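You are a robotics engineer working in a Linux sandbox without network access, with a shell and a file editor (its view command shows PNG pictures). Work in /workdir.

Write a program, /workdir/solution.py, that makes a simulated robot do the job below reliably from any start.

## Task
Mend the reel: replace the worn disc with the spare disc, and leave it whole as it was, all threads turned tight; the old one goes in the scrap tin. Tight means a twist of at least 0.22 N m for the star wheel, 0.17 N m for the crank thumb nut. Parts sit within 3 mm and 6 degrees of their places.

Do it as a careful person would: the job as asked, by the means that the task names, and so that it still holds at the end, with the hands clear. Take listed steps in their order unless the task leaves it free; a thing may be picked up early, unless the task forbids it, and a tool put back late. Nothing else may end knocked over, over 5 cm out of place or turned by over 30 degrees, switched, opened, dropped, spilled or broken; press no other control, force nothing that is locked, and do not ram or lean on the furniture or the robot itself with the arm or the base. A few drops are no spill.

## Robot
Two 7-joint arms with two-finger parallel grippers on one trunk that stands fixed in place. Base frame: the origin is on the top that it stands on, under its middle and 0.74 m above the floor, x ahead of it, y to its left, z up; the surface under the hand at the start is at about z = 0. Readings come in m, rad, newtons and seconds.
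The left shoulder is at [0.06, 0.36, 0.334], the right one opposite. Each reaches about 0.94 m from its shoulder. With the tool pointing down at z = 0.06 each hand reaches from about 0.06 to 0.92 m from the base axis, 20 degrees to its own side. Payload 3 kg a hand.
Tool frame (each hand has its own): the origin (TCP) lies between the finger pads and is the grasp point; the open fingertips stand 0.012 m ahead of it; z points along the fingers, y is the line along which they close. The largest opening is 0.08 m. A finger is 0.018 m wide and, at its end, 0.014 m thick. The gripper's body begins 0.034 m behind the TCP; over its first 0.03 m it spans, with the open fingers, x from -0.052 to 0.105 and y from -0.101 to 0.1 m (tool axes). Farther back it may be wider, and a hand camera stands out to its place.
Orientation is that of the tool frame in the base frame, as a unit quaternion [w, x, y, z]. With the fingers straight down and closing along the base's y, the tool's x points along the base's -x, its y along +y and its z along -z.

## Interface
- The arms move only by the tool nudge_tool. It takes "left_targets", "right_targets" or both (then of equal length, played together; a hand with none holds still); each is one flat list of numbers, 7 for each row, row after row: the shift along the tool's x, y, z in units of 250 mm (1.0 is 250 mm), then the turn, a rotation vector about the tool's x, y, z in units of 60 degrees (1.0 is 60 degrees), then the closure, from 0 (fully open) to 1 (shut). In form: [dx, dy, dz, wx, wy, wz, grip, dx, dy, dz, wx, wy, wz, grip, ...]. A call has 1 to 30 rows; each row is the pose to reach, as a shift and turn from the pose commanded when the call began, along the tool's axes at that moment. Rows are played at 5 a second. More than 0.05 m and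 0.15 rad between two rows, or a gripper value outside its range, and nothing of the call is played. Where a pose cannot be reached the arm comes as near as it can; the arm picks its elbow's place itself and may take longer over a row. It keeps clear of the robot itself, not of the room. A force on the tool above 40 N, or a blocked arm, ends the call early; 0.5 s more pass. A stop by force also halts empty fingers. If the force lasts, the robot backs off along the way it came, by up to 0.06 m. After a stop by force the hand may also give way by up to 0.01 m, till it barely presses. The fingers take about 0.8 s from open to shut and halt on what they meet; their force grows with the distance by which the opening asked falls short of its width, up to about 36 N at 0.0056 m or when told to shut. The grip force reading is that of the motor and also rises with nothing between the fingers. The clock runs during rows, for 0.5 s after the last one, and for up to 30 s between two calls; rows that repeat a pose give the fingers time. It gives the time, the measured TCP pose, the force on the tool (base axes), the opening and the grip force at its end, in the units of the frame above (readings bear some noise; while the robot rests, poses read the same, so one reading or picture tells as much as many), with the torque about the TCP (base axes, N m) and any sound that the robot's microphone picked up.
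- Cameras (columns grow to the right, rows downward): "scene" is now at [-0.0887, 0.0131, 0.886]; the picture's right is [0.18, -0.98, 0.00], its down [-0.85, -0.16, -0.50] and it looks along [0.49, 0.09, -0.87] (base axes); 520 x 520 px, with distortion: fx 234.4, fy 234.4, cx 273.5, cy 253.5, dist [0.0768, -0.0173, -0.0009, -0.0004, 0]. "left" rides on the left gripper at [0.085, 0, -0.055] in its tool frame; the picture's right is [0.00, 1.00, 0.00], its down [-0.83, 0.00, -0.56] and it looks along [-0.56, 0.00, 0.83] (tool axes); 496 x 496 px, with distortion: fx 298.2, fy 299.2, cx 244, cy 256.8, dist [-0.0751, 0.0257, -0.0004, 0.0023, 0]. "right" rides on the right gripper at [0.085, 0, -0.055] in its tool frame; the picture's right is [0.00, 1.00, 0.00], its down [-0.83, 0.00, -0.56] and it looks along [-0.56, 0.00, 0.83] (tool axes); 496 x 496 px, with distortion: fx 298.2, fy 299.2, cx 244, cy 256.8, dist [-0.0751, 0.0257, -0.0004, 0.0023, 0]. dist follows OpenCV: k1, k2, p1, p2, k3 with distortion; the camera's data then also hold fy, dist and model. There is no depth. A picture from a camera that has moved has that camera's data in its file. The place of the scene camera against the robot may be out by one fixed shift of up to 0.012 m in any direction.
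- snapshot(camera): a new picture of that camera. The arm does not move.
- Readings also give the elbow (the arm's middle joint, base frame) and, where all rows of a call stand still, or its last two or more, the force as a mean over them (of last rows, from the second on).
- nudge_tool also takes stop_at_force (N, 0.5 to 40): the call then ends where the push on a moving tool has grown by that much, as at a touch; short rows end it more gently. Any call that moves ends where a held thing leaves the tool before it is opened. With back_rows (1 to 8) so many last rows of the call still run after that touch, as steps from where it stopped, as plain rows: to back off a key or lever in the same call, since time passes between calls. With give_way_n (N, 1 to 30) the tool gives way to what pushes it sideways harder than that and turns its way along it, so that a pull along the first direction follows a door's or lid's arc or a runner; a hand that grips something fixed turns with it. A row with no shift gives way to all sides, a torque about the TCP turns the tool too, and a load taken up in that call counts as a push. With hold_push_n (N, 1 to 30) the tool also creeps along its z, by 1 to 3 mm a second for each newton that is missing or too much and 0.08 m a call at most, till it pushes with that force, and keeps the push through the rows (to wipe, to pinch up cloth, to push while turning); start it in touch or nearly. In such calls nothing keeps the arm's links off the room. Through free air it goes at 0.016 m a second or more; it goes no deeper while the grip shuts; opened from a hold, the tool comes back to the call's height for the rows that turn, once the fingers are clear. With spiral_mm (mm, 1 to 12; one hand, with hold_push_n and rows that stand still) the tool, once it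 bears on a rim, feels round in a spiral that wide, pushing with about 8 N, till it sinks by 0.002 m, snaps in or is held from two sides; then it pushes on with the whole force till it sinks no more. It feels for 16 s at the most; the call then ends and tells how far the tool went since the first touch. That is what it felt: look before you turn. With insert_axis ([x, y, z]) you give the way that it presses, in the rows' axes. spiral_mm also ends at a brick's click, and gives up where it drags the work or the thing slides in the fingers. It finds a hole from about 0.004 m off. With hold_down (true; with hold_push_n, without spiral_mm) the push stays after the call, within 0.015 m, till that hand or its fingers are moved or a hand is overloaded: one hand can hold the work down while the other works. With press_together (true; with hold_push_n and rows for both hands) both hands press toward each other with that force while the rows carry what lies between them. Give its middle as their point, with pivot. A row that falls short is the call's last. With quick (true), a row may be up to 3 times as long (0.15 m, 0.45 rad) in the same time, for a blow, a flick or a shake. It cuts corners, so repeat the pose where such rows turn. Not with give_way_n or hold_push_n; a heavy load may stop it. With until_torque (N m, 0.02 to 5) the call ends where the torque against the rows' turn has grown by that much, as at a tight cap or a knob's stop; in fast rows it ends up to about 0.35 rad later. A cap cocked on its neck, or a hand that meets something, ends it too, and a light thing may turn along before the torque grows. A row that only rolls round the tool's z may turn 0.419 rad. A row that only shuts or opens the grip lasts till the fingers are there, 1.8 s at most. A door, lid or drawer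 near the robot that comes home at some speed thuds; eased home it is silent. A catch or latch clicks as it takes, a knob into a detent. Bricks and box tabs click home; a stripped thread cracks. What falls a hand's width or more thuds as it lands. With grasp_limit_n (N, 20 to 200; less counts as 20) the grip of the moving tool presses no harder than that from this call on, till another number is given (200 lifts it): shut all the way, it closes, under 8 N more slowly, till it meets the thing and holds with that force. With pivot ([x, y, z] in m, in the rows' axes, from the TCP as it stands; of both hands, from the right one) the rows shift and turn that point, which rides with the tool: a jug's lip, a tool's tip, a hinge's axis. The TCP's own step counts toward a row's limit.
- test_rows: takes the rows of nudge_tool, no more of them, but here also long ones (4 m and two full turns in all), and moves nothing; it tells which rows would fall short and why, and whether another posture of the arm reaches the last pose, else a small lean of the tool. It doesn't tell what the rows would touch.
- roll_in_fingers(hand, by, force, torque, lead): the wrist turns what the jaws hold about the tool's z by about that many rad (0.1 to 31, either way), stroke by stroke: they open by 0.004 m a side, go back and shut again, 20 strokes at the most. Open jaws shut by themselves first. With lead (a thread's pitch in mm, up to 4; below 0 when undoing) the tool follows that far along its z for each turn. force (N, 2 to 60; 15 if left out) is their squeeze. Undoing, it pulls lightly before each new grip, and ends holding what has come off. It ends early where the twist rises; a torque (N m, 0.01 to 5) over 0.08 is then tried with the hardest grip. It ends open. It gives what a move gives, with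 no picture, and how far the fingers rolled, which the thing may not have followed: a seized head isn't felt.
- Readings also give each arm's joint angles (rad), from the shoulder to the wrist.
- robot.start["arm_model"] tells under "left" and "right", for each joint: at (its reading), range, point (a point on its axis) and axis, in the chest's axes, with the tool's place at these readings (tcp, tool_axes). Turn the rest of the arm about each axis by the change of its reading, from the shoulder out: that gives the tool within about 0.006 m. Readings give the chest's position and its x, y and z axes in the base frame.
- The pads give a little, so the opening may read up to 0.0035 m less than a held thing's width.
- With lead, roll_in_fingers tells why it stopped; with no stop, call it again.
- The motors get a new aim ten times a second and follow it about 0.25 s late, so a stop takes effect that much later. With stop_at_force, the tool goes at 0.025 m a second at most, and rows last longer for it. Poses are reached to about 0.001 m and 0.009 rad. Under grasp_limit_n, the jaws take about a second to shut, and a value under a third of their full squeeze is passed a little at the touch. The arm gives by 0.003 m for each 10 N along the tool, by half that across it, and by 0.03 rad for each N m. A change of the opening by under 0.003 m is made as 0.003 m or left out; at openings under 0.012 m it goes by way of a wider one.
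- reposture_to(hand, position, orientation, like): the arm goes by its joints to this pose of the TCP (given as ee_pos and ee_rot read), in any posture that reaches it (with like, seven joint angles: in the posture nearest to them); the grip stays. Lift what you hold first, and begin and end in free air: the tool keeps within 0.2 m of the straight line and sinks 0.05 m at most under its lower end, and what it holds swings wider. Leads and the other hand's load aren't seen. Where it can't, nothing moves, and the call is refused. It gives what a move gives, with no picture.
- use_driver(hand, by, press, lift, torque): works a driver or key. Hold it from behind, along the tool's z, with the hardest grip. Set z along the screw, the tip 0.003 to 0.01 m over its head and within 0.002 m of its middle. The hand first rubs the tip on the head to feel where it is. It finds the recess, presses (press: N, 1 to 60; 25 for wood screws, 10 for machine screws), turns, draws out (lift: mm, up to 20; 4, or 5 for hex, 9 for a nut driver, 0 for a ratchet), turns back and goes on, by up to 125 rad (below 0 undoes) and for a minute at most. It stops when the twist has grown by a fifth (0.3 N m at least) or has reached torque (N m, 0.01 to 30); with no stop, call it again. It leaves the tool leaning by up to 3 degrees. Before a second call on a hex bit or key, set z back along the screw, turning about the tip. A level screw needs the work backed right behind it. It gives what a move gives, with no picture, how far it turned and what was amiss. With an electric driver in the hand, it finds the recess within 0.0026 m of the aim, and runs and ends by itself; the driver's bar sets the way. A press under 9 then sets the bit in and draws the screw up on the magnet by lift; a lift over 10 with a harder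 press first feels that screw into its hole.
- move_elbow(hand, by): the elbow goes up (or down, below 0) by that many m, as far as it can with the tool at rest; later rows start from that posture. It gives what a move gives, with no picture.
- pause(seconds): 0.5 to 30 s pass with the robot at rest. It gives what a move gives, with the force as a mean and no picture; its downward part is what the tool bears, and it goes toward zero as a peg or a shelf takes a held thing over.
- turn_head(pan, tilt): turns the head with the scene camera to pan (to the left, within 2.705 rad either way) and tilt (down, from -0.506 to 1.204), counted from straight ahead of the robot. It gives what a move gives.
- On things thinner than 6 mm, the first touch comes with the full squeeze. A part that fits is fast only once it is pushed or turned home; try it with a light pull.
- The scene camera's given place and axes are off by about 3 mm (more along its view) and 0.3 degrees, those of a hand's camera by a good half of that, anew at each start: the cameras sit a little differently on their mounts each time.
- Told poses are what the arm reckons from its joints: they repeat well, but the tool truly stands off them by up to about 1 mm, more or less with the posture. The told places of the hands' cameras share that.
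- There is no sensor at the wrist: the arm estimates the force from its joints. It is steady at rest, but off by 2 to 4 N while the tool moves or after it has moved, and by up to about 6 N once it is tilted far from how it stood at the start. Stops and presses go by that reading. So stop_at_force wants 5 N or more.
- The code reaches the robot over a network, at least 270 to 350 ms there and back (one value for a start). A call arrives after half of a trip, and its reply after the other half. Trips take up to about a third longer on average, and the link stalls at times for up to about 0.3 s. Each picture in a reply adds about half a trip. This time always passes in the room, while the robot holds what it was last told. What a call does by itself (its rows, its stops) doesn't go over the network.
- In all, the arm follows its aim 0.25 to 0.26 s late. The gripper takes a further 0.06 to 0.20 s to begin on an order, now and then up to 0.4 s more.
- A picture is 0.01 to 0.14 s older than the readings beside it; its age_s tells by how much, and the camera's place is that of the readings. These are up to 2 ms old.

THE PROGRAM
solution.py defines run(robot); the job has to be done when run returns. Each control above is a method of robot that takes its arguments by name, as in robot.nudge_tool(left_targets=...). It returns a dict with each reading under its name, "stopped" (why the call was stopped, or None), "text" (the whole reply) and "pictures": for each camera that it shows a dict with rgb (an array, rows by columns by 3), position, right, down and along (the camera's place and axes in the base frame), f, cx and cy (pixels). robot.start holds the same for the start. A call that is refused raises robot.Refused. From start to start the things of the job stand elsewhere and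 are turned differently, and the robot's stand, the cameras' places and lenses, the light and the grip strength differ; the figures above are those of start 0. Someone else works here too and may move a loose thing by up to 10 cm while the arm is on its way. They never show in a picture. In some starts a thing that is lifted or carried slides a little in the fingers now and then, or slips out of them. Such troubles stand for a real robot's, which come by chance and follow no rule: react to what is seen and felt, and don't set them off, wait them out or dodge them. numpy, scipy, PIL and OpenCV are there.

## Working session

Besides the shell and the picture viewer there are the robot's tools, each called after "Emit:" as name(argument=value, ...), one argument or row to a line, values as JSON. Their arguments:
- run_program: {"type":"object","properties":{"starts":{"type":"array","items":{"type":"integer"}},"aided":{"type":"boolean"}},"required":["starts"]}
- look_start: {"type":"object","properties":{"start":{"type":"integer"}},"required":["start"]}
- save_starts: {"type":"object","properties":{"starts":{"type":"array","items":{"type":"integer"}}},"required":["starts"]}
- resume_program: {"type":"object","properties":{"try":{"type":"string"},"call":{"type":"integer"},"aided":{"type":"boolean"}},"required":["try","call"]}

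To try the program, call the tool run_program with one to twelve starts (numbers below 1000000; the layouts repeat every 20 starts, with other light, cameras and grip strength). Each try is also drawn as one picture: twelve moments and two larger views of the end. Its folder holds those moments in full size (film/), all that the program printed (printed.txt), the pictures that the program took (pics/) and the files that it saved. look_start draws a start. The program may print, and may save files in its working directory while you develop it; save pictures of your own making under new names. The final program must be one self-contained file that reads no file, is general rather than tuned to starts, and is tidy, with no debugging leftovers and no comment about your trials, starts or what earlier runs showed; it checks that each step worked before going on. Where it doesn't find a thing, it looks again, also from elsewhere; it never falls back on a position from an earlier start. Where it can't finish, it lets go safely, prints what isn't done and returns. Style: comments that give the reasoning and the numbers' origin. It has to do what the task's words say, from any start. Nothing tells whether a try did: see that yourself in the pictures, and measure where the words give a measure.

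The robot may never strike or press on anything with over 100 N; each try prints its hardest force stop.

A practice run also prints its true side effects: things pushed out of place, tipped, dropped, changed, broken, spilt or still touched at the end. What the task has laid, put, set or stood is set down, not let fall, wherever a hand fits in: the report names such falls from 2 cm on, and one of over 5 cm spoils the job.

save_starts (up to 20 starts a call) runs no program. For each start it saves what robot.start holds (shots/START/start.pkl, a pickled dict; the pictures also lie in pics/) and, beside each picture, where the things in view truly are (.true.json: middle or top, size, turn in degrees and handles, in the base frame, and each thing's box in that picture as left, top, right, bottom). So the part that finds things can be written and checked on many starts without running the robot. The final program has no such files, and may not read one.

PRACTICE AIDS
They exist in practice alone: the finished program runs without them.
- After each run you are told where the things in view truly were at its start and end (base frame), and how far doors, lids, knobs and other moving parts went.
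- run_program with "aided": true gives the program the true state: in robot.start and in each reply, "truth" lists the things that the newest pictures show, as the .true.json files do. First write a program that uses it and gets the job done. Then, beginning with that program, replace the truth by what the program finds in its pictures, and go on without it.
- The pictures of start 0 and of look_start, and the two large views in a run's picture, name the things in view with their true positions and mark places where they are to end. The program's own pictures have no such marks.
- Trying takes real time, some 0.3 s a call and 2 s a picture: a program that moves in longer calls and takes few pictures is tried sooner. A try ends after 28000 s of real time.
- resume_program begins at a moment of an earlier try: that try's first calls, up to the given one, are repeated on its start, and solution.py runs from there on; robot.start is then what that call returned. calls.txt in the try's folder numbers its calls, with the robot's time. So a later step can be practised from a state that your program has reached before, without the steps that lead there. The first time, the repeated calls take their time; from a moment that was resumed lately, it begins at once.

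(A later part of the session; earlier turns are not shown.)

```bash
cd /workdir && sed -n '/^445 /,/^495 /p' data/040_start117/trace.txt | cut -c1-260; echo; sed -n '/^460 /,$p' data/040_start118/trace.txt | cut -c1-260
```

```text
445 fit/sight_on_shaft/look snapshot 57
    find sleeve snap 57 score 0.46 moved [ 1.1 -0.1] 0.0 err [0.  0.5 0. ] -0.0 tilt 0
STEP 13 fit star wheel c445 t1006 sp2 shaft [549.86   2.64]
446 t1009 go_over/swing/rise/move p 548.7 2.4 339.8 h -0.2 F -0.6 2.6 -1.4 Tz -0.1 w 32.2 ff 0.1 q -0.14 0.25 0.85 1.82 -0.21 1.15 -2.36  
447 t1012 get/pick_up/go_over/swing/swing p 497.9 -257.8 340.3 h 220.4 F 0.8 3.6 -1.0 Tz 0.0 w 32.2 ff 0.0 q 0.22 -0.30 0.01 2.38 0.01 1.06 -0.48  
448 get/pick_up/go_over/swing/can_follow test_rows every row is in reach
449 t1014 fit/get/pick_up/jaws p 498.0 -257.7 340.2 h 220.1 F 1.5 3.1 -0.4 Tz -0.01 w 76.0 ff 0.0  
450 t1017 fit/get/pick_up/move p 498.0 -258.0 63.7 h 220.1 F 0.0 2.1 -0.2 Tz -0.05 w 76.0 ff 0.1  
451 fit/get/pick_up/sight/look snapshot 58
    find star wheel snap 58 score 0.42 moved [0.  0.5] -0.4 err [1.  0.6 0. ] -0.3 tilt 0
452 t1019 fit/get/pick_up/steer p 498.2 -256.8 48.6 h 219.6 F 0.3 2.0 0.3 Tz 0.01 w 76.0 ff 0.1  
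453 t1021 fit/get/pick_up/feel p 498.3 -256.8 13.6 h 219.6 F 0.8 2.1 0.2 Tz 0.05 w 76.0 ff 0.1  
454 fit/get/pick_up/sight/look snapshot 59
    find star wheel snap 59 score 0.37 moved [1.3 0.8] -0.3 err [2.3 1.4 0. ] -0.6 tilt 0
455 t1024 get/pick_up/close_on/jaws p 498.3 -256.9 13.7 h 219.6 F 0.9 2.2 0.3 Tz 0.04 w 45.5 ff 32.9  
456 fit/get/pick_up/off_in_grip/look snapshot 60
    find star wheel snap 60 score 0.38 moved [1.2 0.5] 0.3 err [1.5 1.2 0. ] -0.1 tilt 0
457 t1026 fit/get/pick_up/move p 498.3 -257.0 53.7 h 219.6 F -1.0 2.3 -0.4 Tz -0.12 w 45.5 ff 32.5  
458 go_to_reel/go_over/glide/glide/can_follow test_rows every row is in reach
459 t1036 go_to_reel/go_over/glide/glide p 483.1 -64.9 123.7 h 9.2 F -0.6 2.5 -1.5 Tz -0.06 w 45.2 ff 31.2  
460 t1038 go_to_reel/go_over/glide/glide p 551.5 -1.4 203.1 h 9.8 F -0.3 2.9 0.2 Tz -0.02 w 45.2 ff 31.2  
461 t1039 go_to_reel/go_over/glide/glide/swing p 551.5 -1.5 203.3 h 9.8 F -0.3 2.9 0.2 Tz -0.02 w 45.2 ff 31.2 q -0.01 0.41 0.68 1.97 -0.34 0.87 -2.46  
462 t1040 fit/start_thread/offer/move p 551.5 -1.5 203.2 h 9.8 F -0.2 2.9 0.3 Tz -0.02 w 45.2 ff 31.3  
463 fit/start_thread/offer/off_in_grip/look snapshot 61
    find star wheel snap 61 score 0.40 moved [2.9 0.2] 2.6 err [1.  0.7 1.5] 0.4 tilt 0
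TROUBLE the star wheel slid in the fingers
464 t1042 recover/get_clear/lift_off/feel p 551.3 -1.7 204.4 h 9.8 F -0.1 2.9 0.4 Tz -0.02 w 45.2 ff 31.3  
465 t1046 recover/recover/get_clear/feel p 551.5 -2.1 264.5 h 9.8 F 0.2 3.3 -1.6 Tz -0.07 w 45.2 ff 31.1  
466 set_down/go_over/glide/glide/can_follow test_rows every row is in reach
467 t1055 set_down/go_over/glide/glide p 616.2 -138.1 58.4 h 240.1 F 0.9 2.3 -1.3 Tz -0.19 w 45.2 ff 30.6  
468 t1056 set_down/go_over/glide/glide/swing p 616.2 -138.1 58.3 h 240.3 F 0.9 2.3 -1.4 Tz -0.2 w 45.2 ff 30.9 q 0.30 0.58 0.07 2.02 -0.07 0.54 -0.62  
469 t1057 recover/recover/set_down/move p 616.2 -138.1 58.3 h 240.3 F 0.9 2.2 -1.3 Tz -0.2 w 45.2 ff 31.4  
470 t1061 recover/set_down/lower/feel p 616.3 -137.9 16.2 h 240.3 F 0.8 2.6 1.2 Tz 0.06 w 45.2 ff 31.0 ol passed its limit at 40 N (the readings are from after the stop); the commanded pose is now the measured one 
TROUBLE the arm was stopped in row 13 (right hand): the force on the tool passed its limit at 40 N (the readings are from after the stop); the commanded pose is now the measured one
471 t1065 recover/recover/get_clear/feel p 616.0 -138.1 76.2 h 240.3 F 0.2 2.1 0.8 Tz 0.03 w 45.2 ff 31.5  
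472 set_down/go_over/glide/glide/can_follow test_rows every row is in reach
473 t1073 set_down/go_over/glide/glide p 496.3 -257.1 58.9 h 220.1 F 1.3 2.2 -0.1 Tz -0.05 w 45.2 ff 30.6  
474 t1074 set_down/go_over/glide/glide/swing p 496.4 -257.1 58.8 h 220.2 F 1.4 2.1 0.0 Tz -0.04 w 45.2 ff 30.4 q 0.21 0.30 0.02 2.55 -0.01 0.28 -0.46  
475 t1076 recover/recover/set_down/move p 496.4 -257.1 58.8 h 220.2 F 1.4 2.1 0.0 Tz -0.04 w 45.2 ff 30.5  
476 t1079 recover/set_down/lower/feel p 497.3 -257.3 16.2 h 220.2 F 0.6 1.7 -0.2 Tz 0.02 w 45.2 ff 30.7 ol passed its limit at 40 N (the readings are from after the stop); the commanded pose is now the measured one 
TROUBLE the arm was stopped in row 13 (right hand): the force on the tool passed its limit at 40 N (the readings are from after the stop); the commanded pose is now the measured one
477 t1083 recover/recover/get_clear/feel p 496.9 -257.2 75.7 h 220.2 F 0.4 1.9 -0.3 Tz -0.15 w 45.0 ff 31.1  
478 set_down/go_over/glide/glide/can_follow test_rows every row is in reach
479 t1089 set_down/go_over/glide/glide p 419.6 -94.7 58.6 h 180.2 F -0.4 1.6 -1.8 Tz 0.06 w 45.0 ff 31.3  
480 t1090 set_down/go_over/glide/glide/swing p 419.8 -95.9 59.7 h 180.2 F -0.2 2.0 -1.9 Tz -0.01 w 45.0 ff 30.7 q 0.69 0.30 -0.05 2.56 0.06 0.29 0.58  
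481 t1091 recover/recover/set_down/move p 419.9 -96.0 58.3 h 180.2 F 0.8 1.7 -1.5 Tz 0.09 w 45.0 ff 31.1  
482 t1095 recover/set_down/lower/feel p 419.9 -95.6 15.8 h 180.2 F 0.7 1.2 0.9 Tz 0.05 w 45.2 ff 31.5 l changed by as much as was asked; the commanded pose now lies on the row's line, as far along as the tool got 
483 t1096 recover/set_down/let_go/jaws p 419.9 -95.6 15.7 h 180.2 F 0.1 1.0 0.1 Tz 0.0 w 76.1 ff 0.0  
484 t1097 recover/recover/set_down/move p 419.5 -95.4 65.9 h 180.2 F 0.3 2.9 -0.9 Tz -0.1 w 76.1 ff 0.0  
485 recover/recover/set_down/sight/look snapshot 62
    find star wheel snap 62 score 0.35 moved [-1.5 -0.7] 2.4 err [0.3 0.1 0. ] 0.7 tilt 0
486 t1101 go_over/swing/rise/move p 419.4 -96.2 340.1 h 180.2 F 1.5 2.1 -0.6 Tz -0.08 w 76.1 ff 0.0 q 0.67 -0.31 -0.04 2.38 -0.01 1.07 0.64  
487 t1106 look_down/look_from/go_over/swing/swing p 674.0 85.0 346.8 h -0.0 F -0.4 2.0 0.0 Tz -0.1 w 76.1 ff 0.0 q 0.63 0.44 0.06 1.58 -0.60 0.73 -2.09  
488 look_down/look_from/go_over/swing/can_follow test_rows every row is in reach
489 recover/take_stock/look_down/look_from/look snapshot 63
    find scrap tin snap 63 score 0.52 moved [-1.1  0.9] -0.5 err [ 0.7 -0.2  0. ] 0.0 tilt None
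490 t1112 look_down/look_from/go_over/swing/swing p 539.4 -100.3 347.4 h 179.6 F 0.9 2.2 -0.7 Tz 0.09 w 76.1 ff 0.0 q 0.43 0.34 -0.04 1.54 0.24 1.81 0.39  
491 look_down/look_from/go_over/swing/can_follow test_rows every row is in reach
492 recover/take_stock/look_down/look_from/look snapshot 64
    find thumb nut snap 64 score 0.66 moved [0. 0.] 0.0 err [-0.2 -0.1  0. ] 0.0 tilt 0
    find crank snap 64 score 0.56 moved [0. 0.] 0.5 err [0.3 0.6 0. ] 0.9 tilt 0
    find star wheel snap 64 score 0.59 moved [-0.5 -0.5] 0.0 err [-0.2 -0.4  0. ] 0.7 tilt 0
STEP 14 fit star wheel c492 t1112 sp2 shaft [549.86   2.64]
493 t1115 get/pick_up/go_over/swing/swing p 418.7 -97.1 339.7 h 182.7 F 1.0 1.9 -0.2 Tz 0.03 w 76.1 ff 0.0 q 0.62 -0.31 0.01 2.39 0.01 1.07 0.58  
494 get/pick_up/go_over/swing/can_follow test_rows every row is in reach
495 t1117 fit/get/pick_up/jaws p 418.9 -97.0 339.8 h 182.6 F 0.6 1.6 -0.4 Tz 0.04 w 76.1 ff 0.1  

460 t1103 tighten/regrip/close_on/jaws p 304.8 46.7 162.8 h 32.7 F 0.5 -0.7 1.2 Tz -0.02 w 45.4 ff 39.3  
461 t1109 fit/tighten/turn p 301.8 54.4 162.1 h 181.4 F -3.4 0.0 1.4 Tz -0.06 w 45.4 ff 38.6  
462 t1113 fit/tighten/regrip p 305.3 47.1 162.2 h 37.4 F -1.0 -0.1 1.0 Tz 0.01 w 76.4 ff 0.0  
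463 t1115 tighten/regrip/close_on/jaws p 305.3 47.1 162.2 h 37.3 F -0.8 -0.8 1.6 Tz 0.0 w 45.4 ff 39.7  
464 t1116 fit/tighten/nip_up/turn p 305.2 47.0 162.2 h 34.8 F -1.5 -1.9 0.8 Tz 0.04 w 45.4 ff 39.7  
465 t1117 fit/tighten/nip_up/turn p 305.0 46.9 162.2 h 31.7 F -2.3 0.0 -0.1 Tz 0.05 w 45.4 ff 39.1  
466 t1118 fit/tighten/nip_up/turn p 304.8 46.7 162.2 h 28.6 F -1.9 -1.2 0.8 Tz -0.04 w 45.4 ff 39.8  
467 t1119 fit/tighten/nip_up/turn p 304.5 46.6 162.1 h 25.7 F -1.9 -0.9 2.3 Tz -0.12 w 45.4 ff 39.4  
468 t1120 fit/tighten/nip_up/turn p 304.3 46.5 162.0 h 22.5 F -1.5 -1.4 0.7 Tz -0.04 w 45.4 ff 39.2  
469 t1122 fit/tighten/nip_up/turn p 303.8 46.4 162.1 h 21.2 F -1.3 -1.8 1.4 Tz 0.8 w 45.5 ff 39.6  
470 t1123 tighten/released_twist/released_twist/jaws p 303.8 46.3 162.1 h 19.7 F -0.3 -0.7 0.5 Tz -0.03 w 75.5 ff 0.0  
471 t1124 fit/let_go/jaws p 303.8 46.4 162.1 h 19.7 F -0.3 -0.7 0.6 Tz -0.01 w 75.5 ff 0.1  
472 t1128 fit/feel p 303.9 46.2 220.1 h 19.7 F 1.2 -0.1 0.8 Tz -0.02 w 75.5 ff 0.1  
473 fit/sight_on_shaft/look snapshot 56
    find star wheel snap 56 score 0.40 moved [-0.4  0.5] 2.0 err [-0.3  1.   0. ] 0.7 tilt 0
STEP 14 fit crank c473 t1128 sp3 shaft [302.02  50.25]
474 t1130 go_over/swing/rise/move p 304.2 46.0 339.8 h 19.6 F 0.0 0.3 -1.0 Tz -0.14 w 75.5 ff 0.1 q -0.77 0.67 1.98 2.26 -0.64 1.26 -1.96  
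TROUBLE the hand cannot get at the crank
475 t1136 recover/recover/get_clear/feel p 304.2 46.1 339.8 h 19.6 F 0.0 0.2 -0.9 Tz -0.15 w 75.5 ff 0.1  
TROUBLE the hand cannot get over the bench
476 t1138 recover/recover/get_clear/feel p 304.2 46.1 339.8 h 19.6 F -0.1 0.2 -1.0 Tz -0.16 w 75.5 ff 0.0  
TROUBLE the hand cannot get over the bench
477 t1140 recover/recover/get_clear/feel p 304.2 46.1 339.8 h 19.6 F -0.1 0.2 -1.0 Tz -0.16 w 75.5 ff 0.1  
TROUBLE the hand cannot get over the bench
478 t1142 recover/recover/get_clear/feel p 304.2 46.1 339.8 h 19.6 F -0.1 0.3 -0.9 Tz -0.14 w 75.5 ff 0.0  
TROUBLE the hand cannot get over the bench
479 t1144 recover/recover/get_clear/feel p 304.2 46.1 339.8 h 19.6 F -0.1 0.3 -1.0 Tz -0.17 w 75.5 ff 0.1  
TROUBLE the hand cannot get over the bench
480 t1146 recover/recover/get_clear/feel p 304.2 46.1 339.8 h 19.6 F -0.1 0.2 -1.0 Tz -0.17 w 75.5 ff 0.0  
481 t1149 give_up/get_clear/feel p 304.2 46.1 339.8 h 19.6 F 0.0 0.2 -1.0 Tz -0.16 w 75.5 ff 0.1  
```

```bash
cd /workdir && grep -h "passed its limit" data/03[1-7]*/trace.txt data/040*/trace.txt | grep -v TROUBLE | cut -c1-130; echo; sed -n '/^306 /,/^340 /p' data/040_start119/trace.txt | cut -c1-230; echo; sed -n '/^726 /,/^750 /p' data/040_start119/trace.txt | cut -c1-200
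```

```text
165 t321 remove/set_down/lower/feel p 520.1 -160.0 14.1 h 139.8 F -0.4 -0.2 0.8 Tz -0.26 w 21.6 ff 34.9 ol passed its limit at 40 
494 t1114 fit/slide_on/spiral/push p 351.5 98.9 175.1 h 269.8 F -1.3 -1.6 -1.5 Tz -0.26 w 21.6 ff 35.1 ol passed its limit at 40 N
310 t751 remove/lift_off/spiral/push p 305.1 150.8 112.5 h 164.1 F 0.4 -3.9 2.5 Tz 0.3 w 41.9 ff 32.1 ol passed its limit at 43 N 
470 t1061 recover/set_down/lower/feel p 616.3 -137.9 16.2 h 240.3 F 0.8 2.6 1.2 Tz 0.06 w 45.2 ff 31.0 ol passed its limit at 40 N
476 t1079 recover/set_down/lower/feel p 497.3 -257.3 16.2 h 220.2 F 0.6 1.7 -0.2 Tz 0.02 w 45.2 ff 30.7 ol passed its limit at 40 

306 scrap/lay_in_tin/sight/look snapshot 28
    find worn disc snap 28 score 0.68 moved [ 0.1 -0.3] 0.0 err [-0.6  0.8  0. ] -0.0 tilt 0
STEP 8 fit spare disc c306 t717 sp2 shaft [352.04 100.08]
307 t721 go_over/swing/rise/move p 311.8 -127.7 339.9 h -86.5 F -0.1 1.6 -0.6 Tz -0.08 w 53.6 ff 0.1 q 0.98 -0.24 0.03 2.33 -0.42 1.71 -0.54  
308 t724 get/pick_up/go_over/swing/swing p 426.6 -80.5 340.3 h 149.9 F -2.6 -0.5 -0.3 Tz -0.04 w 53.6 ff 0.0 q 0.61 0.01 -0.22 2.08 0.59 1.60 0.77  
309 get/pick_up/go_over/swing/can_follow test_rows every row is in reach
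310 t725 fit/get/pick_up/jaws p 426.6 -80.5 340.3 h 149.9 F -2.6 -0.6 0.1 Tz -0.06 w 59.6 ff 0.1  
311 t728 fit/get/pick_up/move p 426.6 -80.3 65.6 h 149.9 F 0.0 0.0 -2.2 Tz -0.18 w 59.6 ff 0.0  
312 fit/get/pick_up/sight/look snapshot 29
    find spare disc snap 29 score 0.72 moved [ 0.3 -1.1] 0.0 err [0.1 0.2 0. ] 0.0 tilt 0
313 t730 fit/get/pick_up/steer p 427.0 -81.8 51.2 h 149.9 F -0.3 0.7 0.0 Tz -0.19 w 59.6 ff 0.0  
314 t732 fit/get/pick_up/feel p 427.3 -81.7 16.1 h 149.9 F -0.5 0.4 -0.5 Tz -0.16 w 59.6 ff 0.1  
315 fit/get/pick_up/sight/look snapshot 30
    find spare disc snap 30 score 0.70 moved [-0.5  0. ] 0.0 err [-0.4  0.2  0. ] 0.0 tilt 0
316 t735 get/pick_up/close_on/jaws p 427.2 -81.7 15.8 h 149.9 F -0.7 0.4 -0.6 Tz -0.15 w 41.6 ff 33.9  
317 fit/get/pick_up/off_in_grip/look snapshot 31
    find spare disc snap 31 score 0.70 moved [-2.4  1.2] 0.0 err [-0.  -0.5  0. ] 0.0 tilt 0
318 t736 fit/get/pick_up/move p 427.1 -82.0 56.3 h 150.0 F -0.5 -1.1 -3.3 Tz -0.15 w 41.6 ff 34.0  
319 go_to_reel/go_over/glide/glide/can_follow test_rows every row is in reach
320 t744 go_to_reel/go_over/glide/glide p 349.9 103.7 205.6 h -60.0 F 0.5 1.8 -0.9 Tz -0.49 w 41.4 ff 33.2  
321 t746 go_to_reel/go_over/glide/glide/swing p 349.9 103.6 205.5 h -60.1 F 0.7 1.9 -1.0 Tz -0.49 w 41.4 ff 32.9 q 1.02 0.45 0.22 1.81 -0.65 1.51 -0.59  
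322 t747 fit/offer/move p 349.9 103.6 205.5 h -60.1 F 0.8 1.7 -0.9 Tz -0.5 w 41.4 ff 33.3  
323 fit/offer/off_in_grip/look snapshot 32
    find spare disc snap 32 score 0.31 moved [ 0.9 -0.6] 0.0 err [-0.2  0.4  4.7] 0.0 tilt 2
324 t750 fit/slide_on/lower/feel p 349.2 104.0 171.4 h -60.1 F -1.3 -0.1 -3.8 Tz -0.1 w 41.2 ff 31.9 l changed by as much as was asked; the commanded pose now lies on the row's line, as far along as the tool got 
325 t752 fit/slide_on/lower/feel p 350.0 104.6 156.3 h -60.1 F -0.4 2.1 -0.8 Tz -0.41 w 41.2 ff 32.4 l changed by as much as was asked; the commanded pose now lies on the row's line, as far along as the tool got 
326 t762 fit/slide_on/spiral/push p 349.7 105.5 117.4 h -60.0 F -0.6 -0.1 -2.2 Tz -0.14 w 41.2 ff 32.3 2 (right hand): it sank and bears again, or is held from two sides; the commanded pose is now the measured one 
327 t763 fit/slide_on/lower/feel p 349.5 105.7 117.4 h -60.0 F -0.8 0.3 -2.4 Tz -0.09 w 41.2 ff 31.9 l changed by as much as was asked; the commanded pose now lies on the row's line, as far along as the tool got 
328 t764 fit/slide_on/lower/feel p 349.4 105.7 117.4 h -59.8 F -1.1 0.8 -2.1 Tz -0.02 w 41.2 ff 32.3 l changed by as much as was asked; the commanded pose now lies on the row's line, as far along as the tool got 
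329 t772 fit/slide_on/spiral/push p 349.4 106.0 116.8 h -60.2 F -1.6 0.1 1.3 Tz -0.15 w 41.2 ff 32.1 2 (right hand): it sank and bears again, or is held from two sides; the commanded pose is now the measured one 
330 t773 fit/slide_on/lower/feel p 349.4 106.0 116.8 h -60.2 F -1.2 0.5 1.2 Tz -0.09 w 41.2 ff 32.7 l changed by as much as was asked; the commanded pose now lies on the row's line, as far along as the tool got 
331 t775 fit/slide_on/lower/feel p 349.4 105.9 116.8 h -60.2 F -0.7 0.6 0.6 Tz -0.17 w 41.2 ff 32.7 l changed by as much as was asked; the commanded pose now lies on the row's line, as far along as the tool got 
332 t779 fit/slide_on/spiral/push p 348.9 104.4 116.6 h -60.1 F 0.7 2.2 0.3 Tz -0.31 w 41.2 ff 32.5 2 (right hand): it sank and bears again, or is held from two sides; the commanded pose is now the measured one 
333 t780 fit/slide_on/lower/feel p 348.9 104.5 116.6 h -60.2 F -0.4 1.4 -0.3 Tz -0.2 w 41.2 ff 32.4 l changed by as much as was asked; the commanded pose now lies on the row's line, as far along as the tool got 
334 t781 fit/slide_on/lower/feel p 348.9 104.6 116.6 h -60.2 F -1.1 1.2 -0.4 Tz -0.2 w 41.2 ff 32.3 l changed by as much as was asked; the commanded pose now lies on the row's line, as far along as the tool got 
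335 t795 fit/slide_on/spiral/push p 349.2 106.0 115.9 h -58.6 F -2.1 1.6 0.1 Tz -0.12 w 41.2 ff 32.4 2 (right hand): it sank and bears again, or is held from two sides; the commanded pose is now the measured one 
336 t796 fit/slide_on/lower/feel p 349.2 106.0 115.9 h -58.6 F -1.3 2.0 0.0 Tz -0.23 w 41.2 ff 32.2 l changed by as much as was asked; the commanded pose now lies on the row's line, as far along as the tool got 
337 t798 fit/slide_on/lower/feel p 349.1 106.0 115.9 h -58.6 F -1.2 1.9 0.0 Tz -0.2 w 41.2 ff 32.1 l changed by as much as was asked; the commanded pose now lies on the row's line, as far along as the tool got 
338 t803 fit/slide_on/spiral/push p 348.6 104.4 115.7 h -58.6 F -0.4 2.9 0.9 Tz -0.27 w 41.2 ff 32.7 2 (right hand): it sank and bears again, or is held from two sides; the commanded pose is now the measured one 
TROUBLE the spare disc does not go down the shaft
339 t807 recover/get_clear/lift_off/feel p 348.8 104.1 169.7 h -58.6 F -1.0 0.9 -2.6 Tz -0.18 w 41.2 ff 32.1 l changed by as much as was asked; the commanded pose now lies on the row's line, as far along as the tool got 
340 t816 recover/get_clear/lift_off/spiral/push p 348.7 105.4 249.5 h -58.6 F -1.0 0.0 -2.0 Tz -0.21 w 41.2 ff 32.2  

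726 t1667 fit/tighten/nip_up/turn p 351.9 100.5 183.4 h -60.2 F -0.5 -0.3 -2.0 Tz -0.24 w 24.0 ff 33.9  
727 t1668 fit/tighten/nip_up/turn p 351.9 100.5 183.4 h -63.1 F 0.4 -0.5 -1.7 Tz -0.06 w 24.0 ff 33.9  
728 t1669 fit/tighten/nip_up/turn p 352.0 100.5 183.4 h -66.4 F 0.6 0.0 -2.0 Tz -0.03 w 24.0 ff 34.5  
729 t1670 fit/tighten/nip_up/turn p 352.0 100.5 183.4 h -69.2 F 0.7 -1.4 -1.6 Tz -0.11 w 24.0 ff 34.0  
730 t1671 fit/tighten/nip_up/turn p 352.0 100.5 183.4 h -72.2 F 0.6 -0.8 -0.4 Tz 0.02 w 24.0 ff 33.7  
731 t1672 fit/tighten/nip_up/turn p 352.0 100.5 183.4 h -75.0 F 0.5 0.2 -0.5 Tz -0.17 w 24.0 ff 34.0  
732 t1673 fit/tighten/nip_up/turn p 352.0 100.5 183.3 h -78.0 F -0.5 1.3 -1.1 Tz -0.21 w 24.0 ff 34.5  
733 t1674 fit/tighten/nip_up/turn p 352.1 100.5 183.3 h -81.2 F -0.4 1.3 -1.1 Tz -0.14 w 24.0 ff 33.9  
734 t1675 fit/tighten/nip_up/turn p 352.1 100.5 183.3 h -84.1 F 0.2 0.5 0.1 Tz 0.09 w 24.0 ff 34.0  
735 t1676 fit/tighten/nip_up/turn p 352.1 100.5 183.3 h -86.7 F -0.5 0.5 -0.5 Tz 0.16 w 24.0 ff 34.1  
736 t1677 tighten/released_twist/released_twist/jaws p 352.0 100.5 183.3 h -87.2 F -2.2 0.7 -0.5 Tz -0.07 w 33.0 ff 0.1  
737 t1679 fit/tighten/regrip p 352.4 100.1 184.0 h -53.9 F 1.6 -1.5 -2.3 Tz -0.13 w 33.0 ff 0.0  
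738 t1680 tighten/regrip/close_on/jaws p 352.1 100.0 183.9 h -54.0 F 0.8 -2.8 0.1 Tz -0.15 w 24.0 ff 34.1  
739 t1681 fit/tighten/nip_up/turn p 352.1 100.0 183.9 h -56.7 F -1.0 -1.9 -0.6 Tz 0.17 w 24.0 ff 33.7  
740 t1682 fit/tighten/nip_up/turn p 352.1 100.0 183.9 h -59.6 F -0.4 -0.6 -2.3 Tz 0.08 w 24.0 ff 34.2  
741 t1684 tighten/released_twist/released_twist/jaws p 352.1 100.0 183.9 h -60.3 F -0.5 -0.4 -2.7 Tz -0.14 w 33.2 ff 0.1  
742 t1685 fit/tighten/regrip p 352.1 100.0 183.8 h -54.3 F 0.2 -0.7 -2.0 Tz -0.3 w 33.2 ff 0.1  
743 t1687 tighten/regrip/close_on/jaws p 352.1 100.0 183.8 h -54.3 F -1.0 -2.2 0.2 Tz -0.3 w 24.2 ff 33.4  
744 t1688 fit/tighten/nip_up/turn p 352.1 100.0 183.8 h -56.5 F 0.1 -1.3 0.4 Tz 0.2 w 24.2 ff 34.0  
745 t1689 fit/tighten/nip_up/turn p 352.1 99.9 183.8 h -59.6 F 0.1 -0.6 -1.4 Tz 0.12 w 24.0 ff 34.1  
746 t1690 tighten/released_twist/released_twist/jaws p 352.2 99.9 183.7 h -60.3 F -0.2 -1.2 -1.4 Tz -0.13 w 33.2 ff 0.1  
747 t1691 fit/let_go/jaws p 352.1 99.9 183.7 h -60.2 F -0.1 -1.1 -1.4 Tz -0.13 w 33.2 ff 0.0  
748 t1694 fit/feel p 352.2 100.4 219.9 h -60.2 F -0.4 -1.4 -3.1 Tz -0.02 w 33.2 ff 0.0  
749 fit/sight_on_shaft/look snapshot 87
    find thumb nut snap 87 score 0.54 moved [-0.3  0. ] 0.0 err [-0.3  0.2  0. ] -0.0 tilt 0
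750 fit/sight_on_shaft/look snapshot 88
```

```bash
cd /workdir && sed -n '/^362 /,/^392 /p' data/040_start119/trace.txt | cut -c1-200; echo ...; sed -n '/^418 /,/^440 /p' data/040_start119/trace.txt | cut -c1-200; echo; sed -n '/^335 /,/^363 /p' data/040_start107/trace.txt | cut -c1-200
```

```text
362 get/pick_up/go_over/swing/can_follow test_rows every row is in reach
363 t858 fit/get/pick_up/jaws p 499.3 -138.1 339.9 h -20.1 F -0.2 -0.5 -2.5 Tz 0.01 w 60.2 ff 0.0  
364 t861 fit/get/pick_up/move p 499.0 -137.9 65.9 h -20.1 F 0.1 -1.0 -2.2 Tz -0.04 w 60.2 ff 0.0  
365 fit/get/pick_up/sight/look snapshot 37
    find spare disc snap 37 score 0.73 moved [ 0.1 -1.1] 0.0 err [-0.7 -0.3  0. ] -0.0 tilt 0
366 t862 fit/get/pick_up/steer p 498.7 -139.5 50.9 h -20.1 F 0.1 -0.2 -1.6 Tz -0.07 w 60.2 ff 0.1  
367 t865 fit/get/pick_up/feel p 499.6 -139.8 15.6 h -20.1 F 0.3 0.1 0.3 Tz -0.01 w 60.2 ff 0.0  
368 fit/get/pick_up/sight/look snapshot 38
    find spare disc snap 38 score 0.70 moved [0. 0.] 0.0 err [-0.7 -0.3  0. ] -0.0 tilt 0
369 t867 get/pick_up/close_on/jaws p 499.5 -139.8 15.7 h -20.1 F 0.4 0.2 0.4 Tz -0.02 w 41.6 ff 33.5  
370 fit/get/pick_up/off_in_grip/look snapshot 39
    find spare disc snap 39 score 0.69 moved [-0.5 -0.1] 0.0 err [-0.9  0.3  0. ] -0.0 tilt 0
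371 t869 fit/get/pick_up/move p 499.3 -139.6 56.3 h -20.2 F -0.4 0.9 -3.0 Tz -0.28 w 41.6 ff 34.3  
372 go_to_reel/go_over/glide/glide/can_follow test_rows every row is in reach
373 t879 go_to_reel/go_over/glide/glide p 353.5 99.8 206.2 h 180.2 F -1.3 0.8 0.6 Tz 0.09 w 41.2 ff 32.7  
374 t880 go_to_reel/go_over/glide/glide/swing p 353.7 99.6 206.2 h 180.2 F -1.0 0.7 0.6 Tz 0.1 w 41.2 ff 32.8 q 0.57 0.47 0.28 1.80 0.44 1.46 0.67  
375 t881 fit/offer/move p 353.7 99.6 206.2 h 180.2 F -0.9 0.7 0.5 Tz 0.11 w 41.2 ff 33.0  
376 fit/offer/off_in_grip/look snapshot 40
    find spare disc snap 40 score 0.45 moved [-2.3  0.6] 0.0 err [-1.6  0.1  7.5] 0.0 tilt 2
377 t887 fit/slide_on/lower/feel p 354.7 100.0 118.5 h 180.2 F 0.6 2.1 1.3 Tz 0.03 w 41.2 ff 32.7 l changed by as much as was asked; the commanded pose now lies on the row's line, as far along as the 
378 t888 fit/slide_on/lower/feel p 354.6 100.0 118.4 h 180.2 F 0.5 2.1 0.9 Tz -0.01 w 41.2 ff 32.6 l changed by as much as was asked; the commanded pose now lies on the row's line, as far along as the
379 t893 fit/slide_on/spiral/push p 354.9 100.9 117.9 h 180.2 F -0.9 -0.2 0.8 Tz -0.02 w 41.2 ff 32.8 2 (right hand): it sank and bears again, or is held from two sides; the commanded pose is now the 
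380 t894 fit/slide_on/lower/feel p 355.0 100.8 117.8 h 180.2 F -1.2 1.3 0.2 Tz -0.04 w 41.2 ff 33.0 l changed by as much as was asked; the commanded pose now lies on the row's line, as far along as th
381 t896 fit/slide_on/lower/feel p 355.1 100.8 117.8 h 180.2 F -0.6 0.6 0.7 Tz -0.15 w 41.2 ff 32.6 l changed by as much as was asked; the commanded pose now lies on the row's line, as far along as th
382 t910 fit/slide_on/spiral/push p 354.0 100.7 117.2 h 178.7 F 0.9 -1.3 1.2 Tz -0.05 w 41.2 ff 32.6 2 (right hand): it sank and bears again, or is held from two sides; the commanded pose is now the m
383 t911 fit/slide_on/lower/feel p 354.0 100.7 117.2 h 178.7 F 0.3 -0.7 0.8 Tz 0.01 w 41.2 ff 32.8 l changed by as much as was asked; the commanded pose now lies on the row's line, as far along as the
384 t912 fit/slide_on/lower/feel p 354.1 100.7 117.2 h 178.7 F -0.1 -0.8 0.3 Tz 0.04 w 41.2 ff 33.1 l changed by as much as was asked; the commanded pose now lies on the row's line, as far along as th
385 t920 fit/slide_on/spiral/push p 355.5 100.5 116.8 h 177.8 F -0.9 0.7 1.2 Tz -0.08 w 41.2 ff 32.2 2 (right hand): it sank and bears again, or is held from two sides; the commanded pose is now the m
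386 t922 fit/slide_on/lower/feel p 355.4 100.6 116.8 h 177.8 F -0.7 0.7 1.3 Tz -0.11 w 41.2 ff 33.0 l changed by as much as was asked; the commanded pose now lies on the row's line, as far along as th
387 t923 fit/slide_on/lower/feel p 355.4 100.5 116.8 h 177.8 F -0.4 1.1 1.4 Tz 0.01 w 41.2 ff 32.5 l changed by as much as was asked; the commanded pose now lies on the row's line, as far along as the
388 t927 fit/slide_on/spiral/push p 355.0 99.4 116.5 h 177.8 F -0.1 1.7 1.6 Tz 0.04 w 41.2 ff 32.5 2 (right hand): it sank and bears again, or is held from two sides; the commanded pose is now the mea
389 t928 fit/slide_on/lower/feel p 355.0 99.4 116.5 h 177.9 F -0.1 1.4 1.4 Tz -0.02 w 41.2 ff 33.0 l changed by as much as was asked; the commanded pose now lies on the row's line, as far along as the
390 t930 fit/slide_on/lower/feel p 355.1 99.4 116.5 h 177.8 F 0.0 1.4 1.4 Tz -0.02 w 41.2 ff 32.8 l changed by as much as was asked; the commanded pose now lies on the row's line, as far along as the 
391 t935 fit/slide_on/spiral/push p 354.0 100.8 116.3 h 177.8 F 0.9 1.0 1.2 Tz 0.11 w 41.2 ff 32.5 2 (right hand): it sank and bears again, or is held from two sides; the commanded pose is now the mea
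TROUBLE the spare disc does not go down the shaft
392 t939 recover/get_clear/lift_off/feel p 354.0 100.5 170.6 h 177.8 F -0.9 2.5 -1.3 Tz 0.13 w 41.2 ff 33.1 l changed by as much as was asked; the commanded pose now lies on the row's line, as far alo
...
418 fit/get/pick_up/sight/look snapshot 45
    find spare disc snap 45 score 0.74 moved [-0.1 -1.5] 0.0 err [-0.9  0.2  0. ] -0.0 tilt 0
419 t998 fit/get/pick_up/steer p 498.1 -139.2 50.8 h -20.1 F 0.3 0.7 -2.3 Tz -0.23 w 60.2 ff 0.0  
420 t1000 fit/get/pick_up/feel p 499.0 -139.1 16.0 h -20.1 F -1.1 0.4 -1.8 Tz -0.18 w 60.2 ff 0.1  
421 fit/get/pick_up/sight/look snapshot 46
    find spare disc snap 46 score 0.70 moved [ 0.3 -0.2] 0.0 err [-0.6  0.   0. ] -0.0 tilt 0
422 t1003 get/pick_up/close_on/jaws p 498.9 -139.1 16.0 h -20.1 F -1.0 0.5 -1.5 Tz -0.18 w 41.6 ff 33.4  
423 fit/get/pick_up/off_in_grip/look snapshot 47
    find spare disc snap 47 score 0.69 moved [-0.3  0.1] 0.0 err [-0.3  0.3 -0. ] -0.0 tilt 0
424 t1005 fit/get/pick_up/move p 498.2 -139.3 56.1 h -20.1 F 0.8 -1.0 -3.4 Tz 0.02 w 41.6 ff 33.8  
425 go_to_reel/go_over/glide/glide/can_follow test_rows every row is in reach
426 t1012 go_to_reel/go_over/glide/glide p 352.7 101.3 205.9 h 255.2 F 0.0 0.4 -2.2 Tz -0.08 w 41.6 ff 33.9  
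427 t1013 go_to_reel/go_over/glide/glide/swing p 352.7 102.2 205.7 h 255.2 F -0.7 0.6 -1.8 Tz -0.12 w 41.6 ff 34.1 q 0.84 0.66 0.30 1.47 -0.30 1.83 -0.10  
428 t1014 fit/offer/move p 352.8 102.2 205.8 h 255.2 F -0.7 0.5 -1.8 Tz -0.1 w 41.6 ff 33.2  
429 fit/offer/off_in_grip/look snapshot 48
    find spare disc snap 48 score 0.58 moved [0.1 0. ] 0.0 err [ 0.4  0.3 -0.2] 0.0 tilt 0
430 t1021 fit/slide_on/lower/feel p 352.5 101.7 112.1 h 255.2 F -1.1 1.5 1.7 Tz -0.26 w 41.6 ff 34.0 l changed by as much as was asked; the commanded pose now lies on the row's line, as far along as t
431 t1023 fit/let_go/jaws p 352.5 101.7 112.0 h 255.2 F -0.9 1.3 1.5 Tz -0.23 w 59.6 ff 0.1  
432 t1029 fit/feel p 352.5 101.5 220.4 h 255.2 F -1.9 3.0 -2.3 Tz 0.17 w 59.6 ff 0.0  
433 fit/sight_on_shaft/look snapshot 49
    find spare disc snap 49 score 0.33 moved [0.2 1. ] 0.0 err [0.3 1.1 0. ] 0.0 tilt 0
STEP 11 fit pressure plate c433 t1029 sp14 shaft [352.04 100.08]
434 t1032 go_over/swing/rise/move p 352.4 101.9 340.6 h 255.3 F -1.6 0.5 -0.8 Tz -0.05 w 59.6 ff 0.0 q 0.85 0.55 0.32 1.29 -0.29 2.11 -0.16  
435 t1035 get/pick_up/go_over/swing/swing p 399.1 -337.0 340.3 h 239.8 F -0.8 3.4 1.8 Tz -0.03 w 59.6 ff 0.0 q 0.36 -0.27 -0.00 2.37 -0.47 1.68 -0.58  
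436 get/pick_up/go_over/swing/can_follow test_rows every row is in reach
437 t1036 fit/get/pick_up/jaws p 399.2 -336.7 340.3 h 239.8 F -0.8 3.5 1.8 Tz -0.03 w 59.6 ff 0.0  
438 t1039 fit/get/pick_up/move p 399.5 -336.2 65.7 h 239.7 F -0.9 1.7 0.0 Tz -0.05 w 59.6 ff 0.0  
439 fit/get/pick_up/sight/look snapshot 50
    find pressure plate snap 50 score 0.67 moved [ 1.5 -1.6] 0.0 err [0.6 0.6 0. ] 0.0 tilt 0
440 t1041 fit/get/pick_up/steer p 400.7 -337.5 51.2 h 239.7 F -1.5 2.3 0.5 Tz 0.11 w 59.6 ff 0.1  

335 t836 fit/get/pick_up/move p 269.3 28.9 66.1 h -0.2 F -0.4 0.2 -0.6 Tz 0.16 w 59.7 ff 0.0  
336 fit/get/pick_up/sight/look snapshot 34
    find spare disc snap 34 score 0.74 moved [ 1.4 -3.3] 0.0 err [ 0.7 -0.6  0. ] -0.0 tilt 0
337 t838 fit/get/pick_up/steer p 270.4 25.3 51.0 h -0.2 F 0.2 -0.4 -1.2 Tz 0.25 w 59.7 ff 0.1  
338 t840 fit/get/pick_up/feel p 270.6 25.8 15.8 h -0.2 F -0.2 -1.3 -0.5 Tz 0.32 w 59.7 ff 0.0  
339 fit/get/pick_up/sight/look snapshot 35
    find spare disc snap 35 score 0.76 moved [0.1 0.1] 0.0 err [ 0.8 -0.5  0. ] -0.0 tilt 0
340 t843 get/pick_up/close_on/jaws p 270.6 25.8 15.8 h -0.2 F -0.1 -1.3 -0.1 Tz 0.31 w 41.6 ff 38.8  
341 fit/get/pick_up/off_in_grip/look snapshot 36
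    find spare disc snap 36 score 0.74 moved [ 0.  -0.1] 0.0 err [ 0.7 -0.4  0. ] 0.0 tilt 0
342 t845 fit/get/pick_up/move p 270.1 25.0 55.8 h 0.0 F -0.3 -0.9 -1.6 Tz 0.15 w 41.6 ff 39.2  
343 go_to_reel/go_over/glide/glide/can_follow test_rows every row is in reach
344 t851 go_to_reel/go_over/glide/glide p 350.8 101.5 205.8 h -59.7 F 1.1 0.0 -0.9 Tz 0.08 w 41.6 ff 38.9  
345 t852 go_to_reel/go_over/glide/glide/swing p 350.8 101.6 205.9 h -59.7 F 1.1 0.1 -0.8 Tz 0.08 w 41.6 ff 38.8 q 1.19 0.43 0.02 1.84 -0.59 1.46 -0.64  
346 t853 fit/offer/move p 350.8 101.6 205.9 h -59.7 F 1.1 0.0 -0.8 Tz 0.07 w 41.6 ff 38.6  
347 fit/offer/off_in_grip/look snapshot 37
    find spare disc snap 37 score 0.66 moved [ 0.3 -0.1] 0.0 err [ 0.2 -0.3  0.1] 0.0 tilt 0
348 t860 fit/slide_on/lower/feel p 350.6 102.2 115.6 h -59.7 F -0.4 0.6 0.4 Tz 0.2 w 41.3 ff 37.4 l changed by as much as was asked; the commanded pose now lies on the row's line, as far along as the 
349 t861 fit/slide_on/lower/feel p 350.5 101.9 115.6 h -59.7 F 0.3 1.3 0.0 Tz 0.14 w 41.3 ff 38.6 l changed by as much as was asked; the commanded pose now lies on the row's line, as far along as the 
350 t866 fit/slide_on/spiral/push p 351.3 102.4 115.7 h -59.7 F 0.7 -0.5 -0.8 Tz 0.03 w 41.3 ff 38.0 2 (right hand): it sank and bears again, or is held from two sides; the commanded pose is now the m
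351 t868 fit/slide_on/lower/feel p 351.2 102.4 115.7 h -59.7 F 1.3 0.1 -1.4 Tz 0.1 w 41.3 ff 38.3 l changed by as much as was asked; the commanded pose now lies on the row's line, as far along as the 
352 t869 fit/slide_on/lower/feel p 351.2 102.4 115.7 h -59.7 F 0.5 0.4 -0.7 Tz 0.12 w 41.3 ff 38.1 l changed by as much as was asked; the commanded pose now lies on the row's line, as far along as the
353 t874 fit/slide_on/spiral/push p 350.3 101.2 115.7 h -59.7 F 1.1 1.0 -0.2 Tz 0.08 w 41.3 ff 38.1 2 (right hand): it sank and bears again, or is held from two sides; the commanded pose is now the me
354 t875 fit/slide_on/lower/feel p 350.3 101.2 115.7 h -59.7 F 1.0 0.5 0.2 Tz 0.12 w 41.3 ff 37.9 l changed by as much as was asked; the commanded pose now lies on the row's line, as far along as the 
355 t876 fit/slide_on/lower/feel p 350.3 101.3 115.7 h -59.7 F 0.4 1.2 0.7 Tz 0.07 w 41.3 ff 37.9 l changed by as much as was asked; the commanded pose now lies on the row's line, as far along as the 
356 t884 fit/slide_on/spiral/push p 350.2 101.3 115.7 h -59.2 F 1.5 1.0 -1.1 Tz 0.09 w 41.3 ff 38.5 2 (right hand): it sank and bears again, or is held from two sides; the commanded pose is now the me
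357 t885 fit/slide_on/lower/feel p 350.1 101.4 115.7 h -59.3 F 1.1 1.4 -0.2 Tz 0.05 w 41.3 ff 38.0 l changed by as much as was asked; the commanded pose now lies on the row's line, as far along as the
358 t886 fit/slide_on/lower/feel p 350.1 101.4 115.7 h -59.3 F 0.0 1.5 -0.1 Tz 0.06 w 41.3 ff 38.1 l changed by as much as was asked; the commanded pose now lies on the row's line, as far along as the
359 t892 fit/slide_on/spiral/push p 351.0 102.5 115.4 h -58.8 F 0.5 -1.1 -0.7 Tz 0.08 w 41.3 ff 37.7 2 (right hand): it sank and bears again, or is held from two sides; the commanded pose is now the m
360 t893 fit/slide_on/lower/feel p 351.0 102.5 115.4 h -58.8 F 0.6 0.1 -1.0 Tz 0.04 w 41.3 ff 38.0 l changed by as much as was asked; the commanded pose now lies on the row's line, as far along as the
361 t894 fit/slide_on/lower/feel p 350.9 102.5 115.4 h -58.8 F 0.4 -0.4 0.3 Tz 0.04 w 41.3 ff 38.2 l changed by as much as was asked; the commanded pose now lies on the row's line, as far along as the
362 t912 fit/slide_on/spiral/push p 350.5 102.3 115.4 h -56.7 F -1.3 -2.2 5.3 Tz 0.09 w 41.3 ff 37.7  
TROUBLE the spare disc does not go down the shaft
363 t916 recover/get_clear/lift_off/feel p 351.3 102.3 169.9 h -56.5 F 0.9 1.1 -2.1 Tz 0.1 w 41.3 ff 37.9 l changed by as much as was asked; the commanded pose now lies on the row's line, as far along
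```

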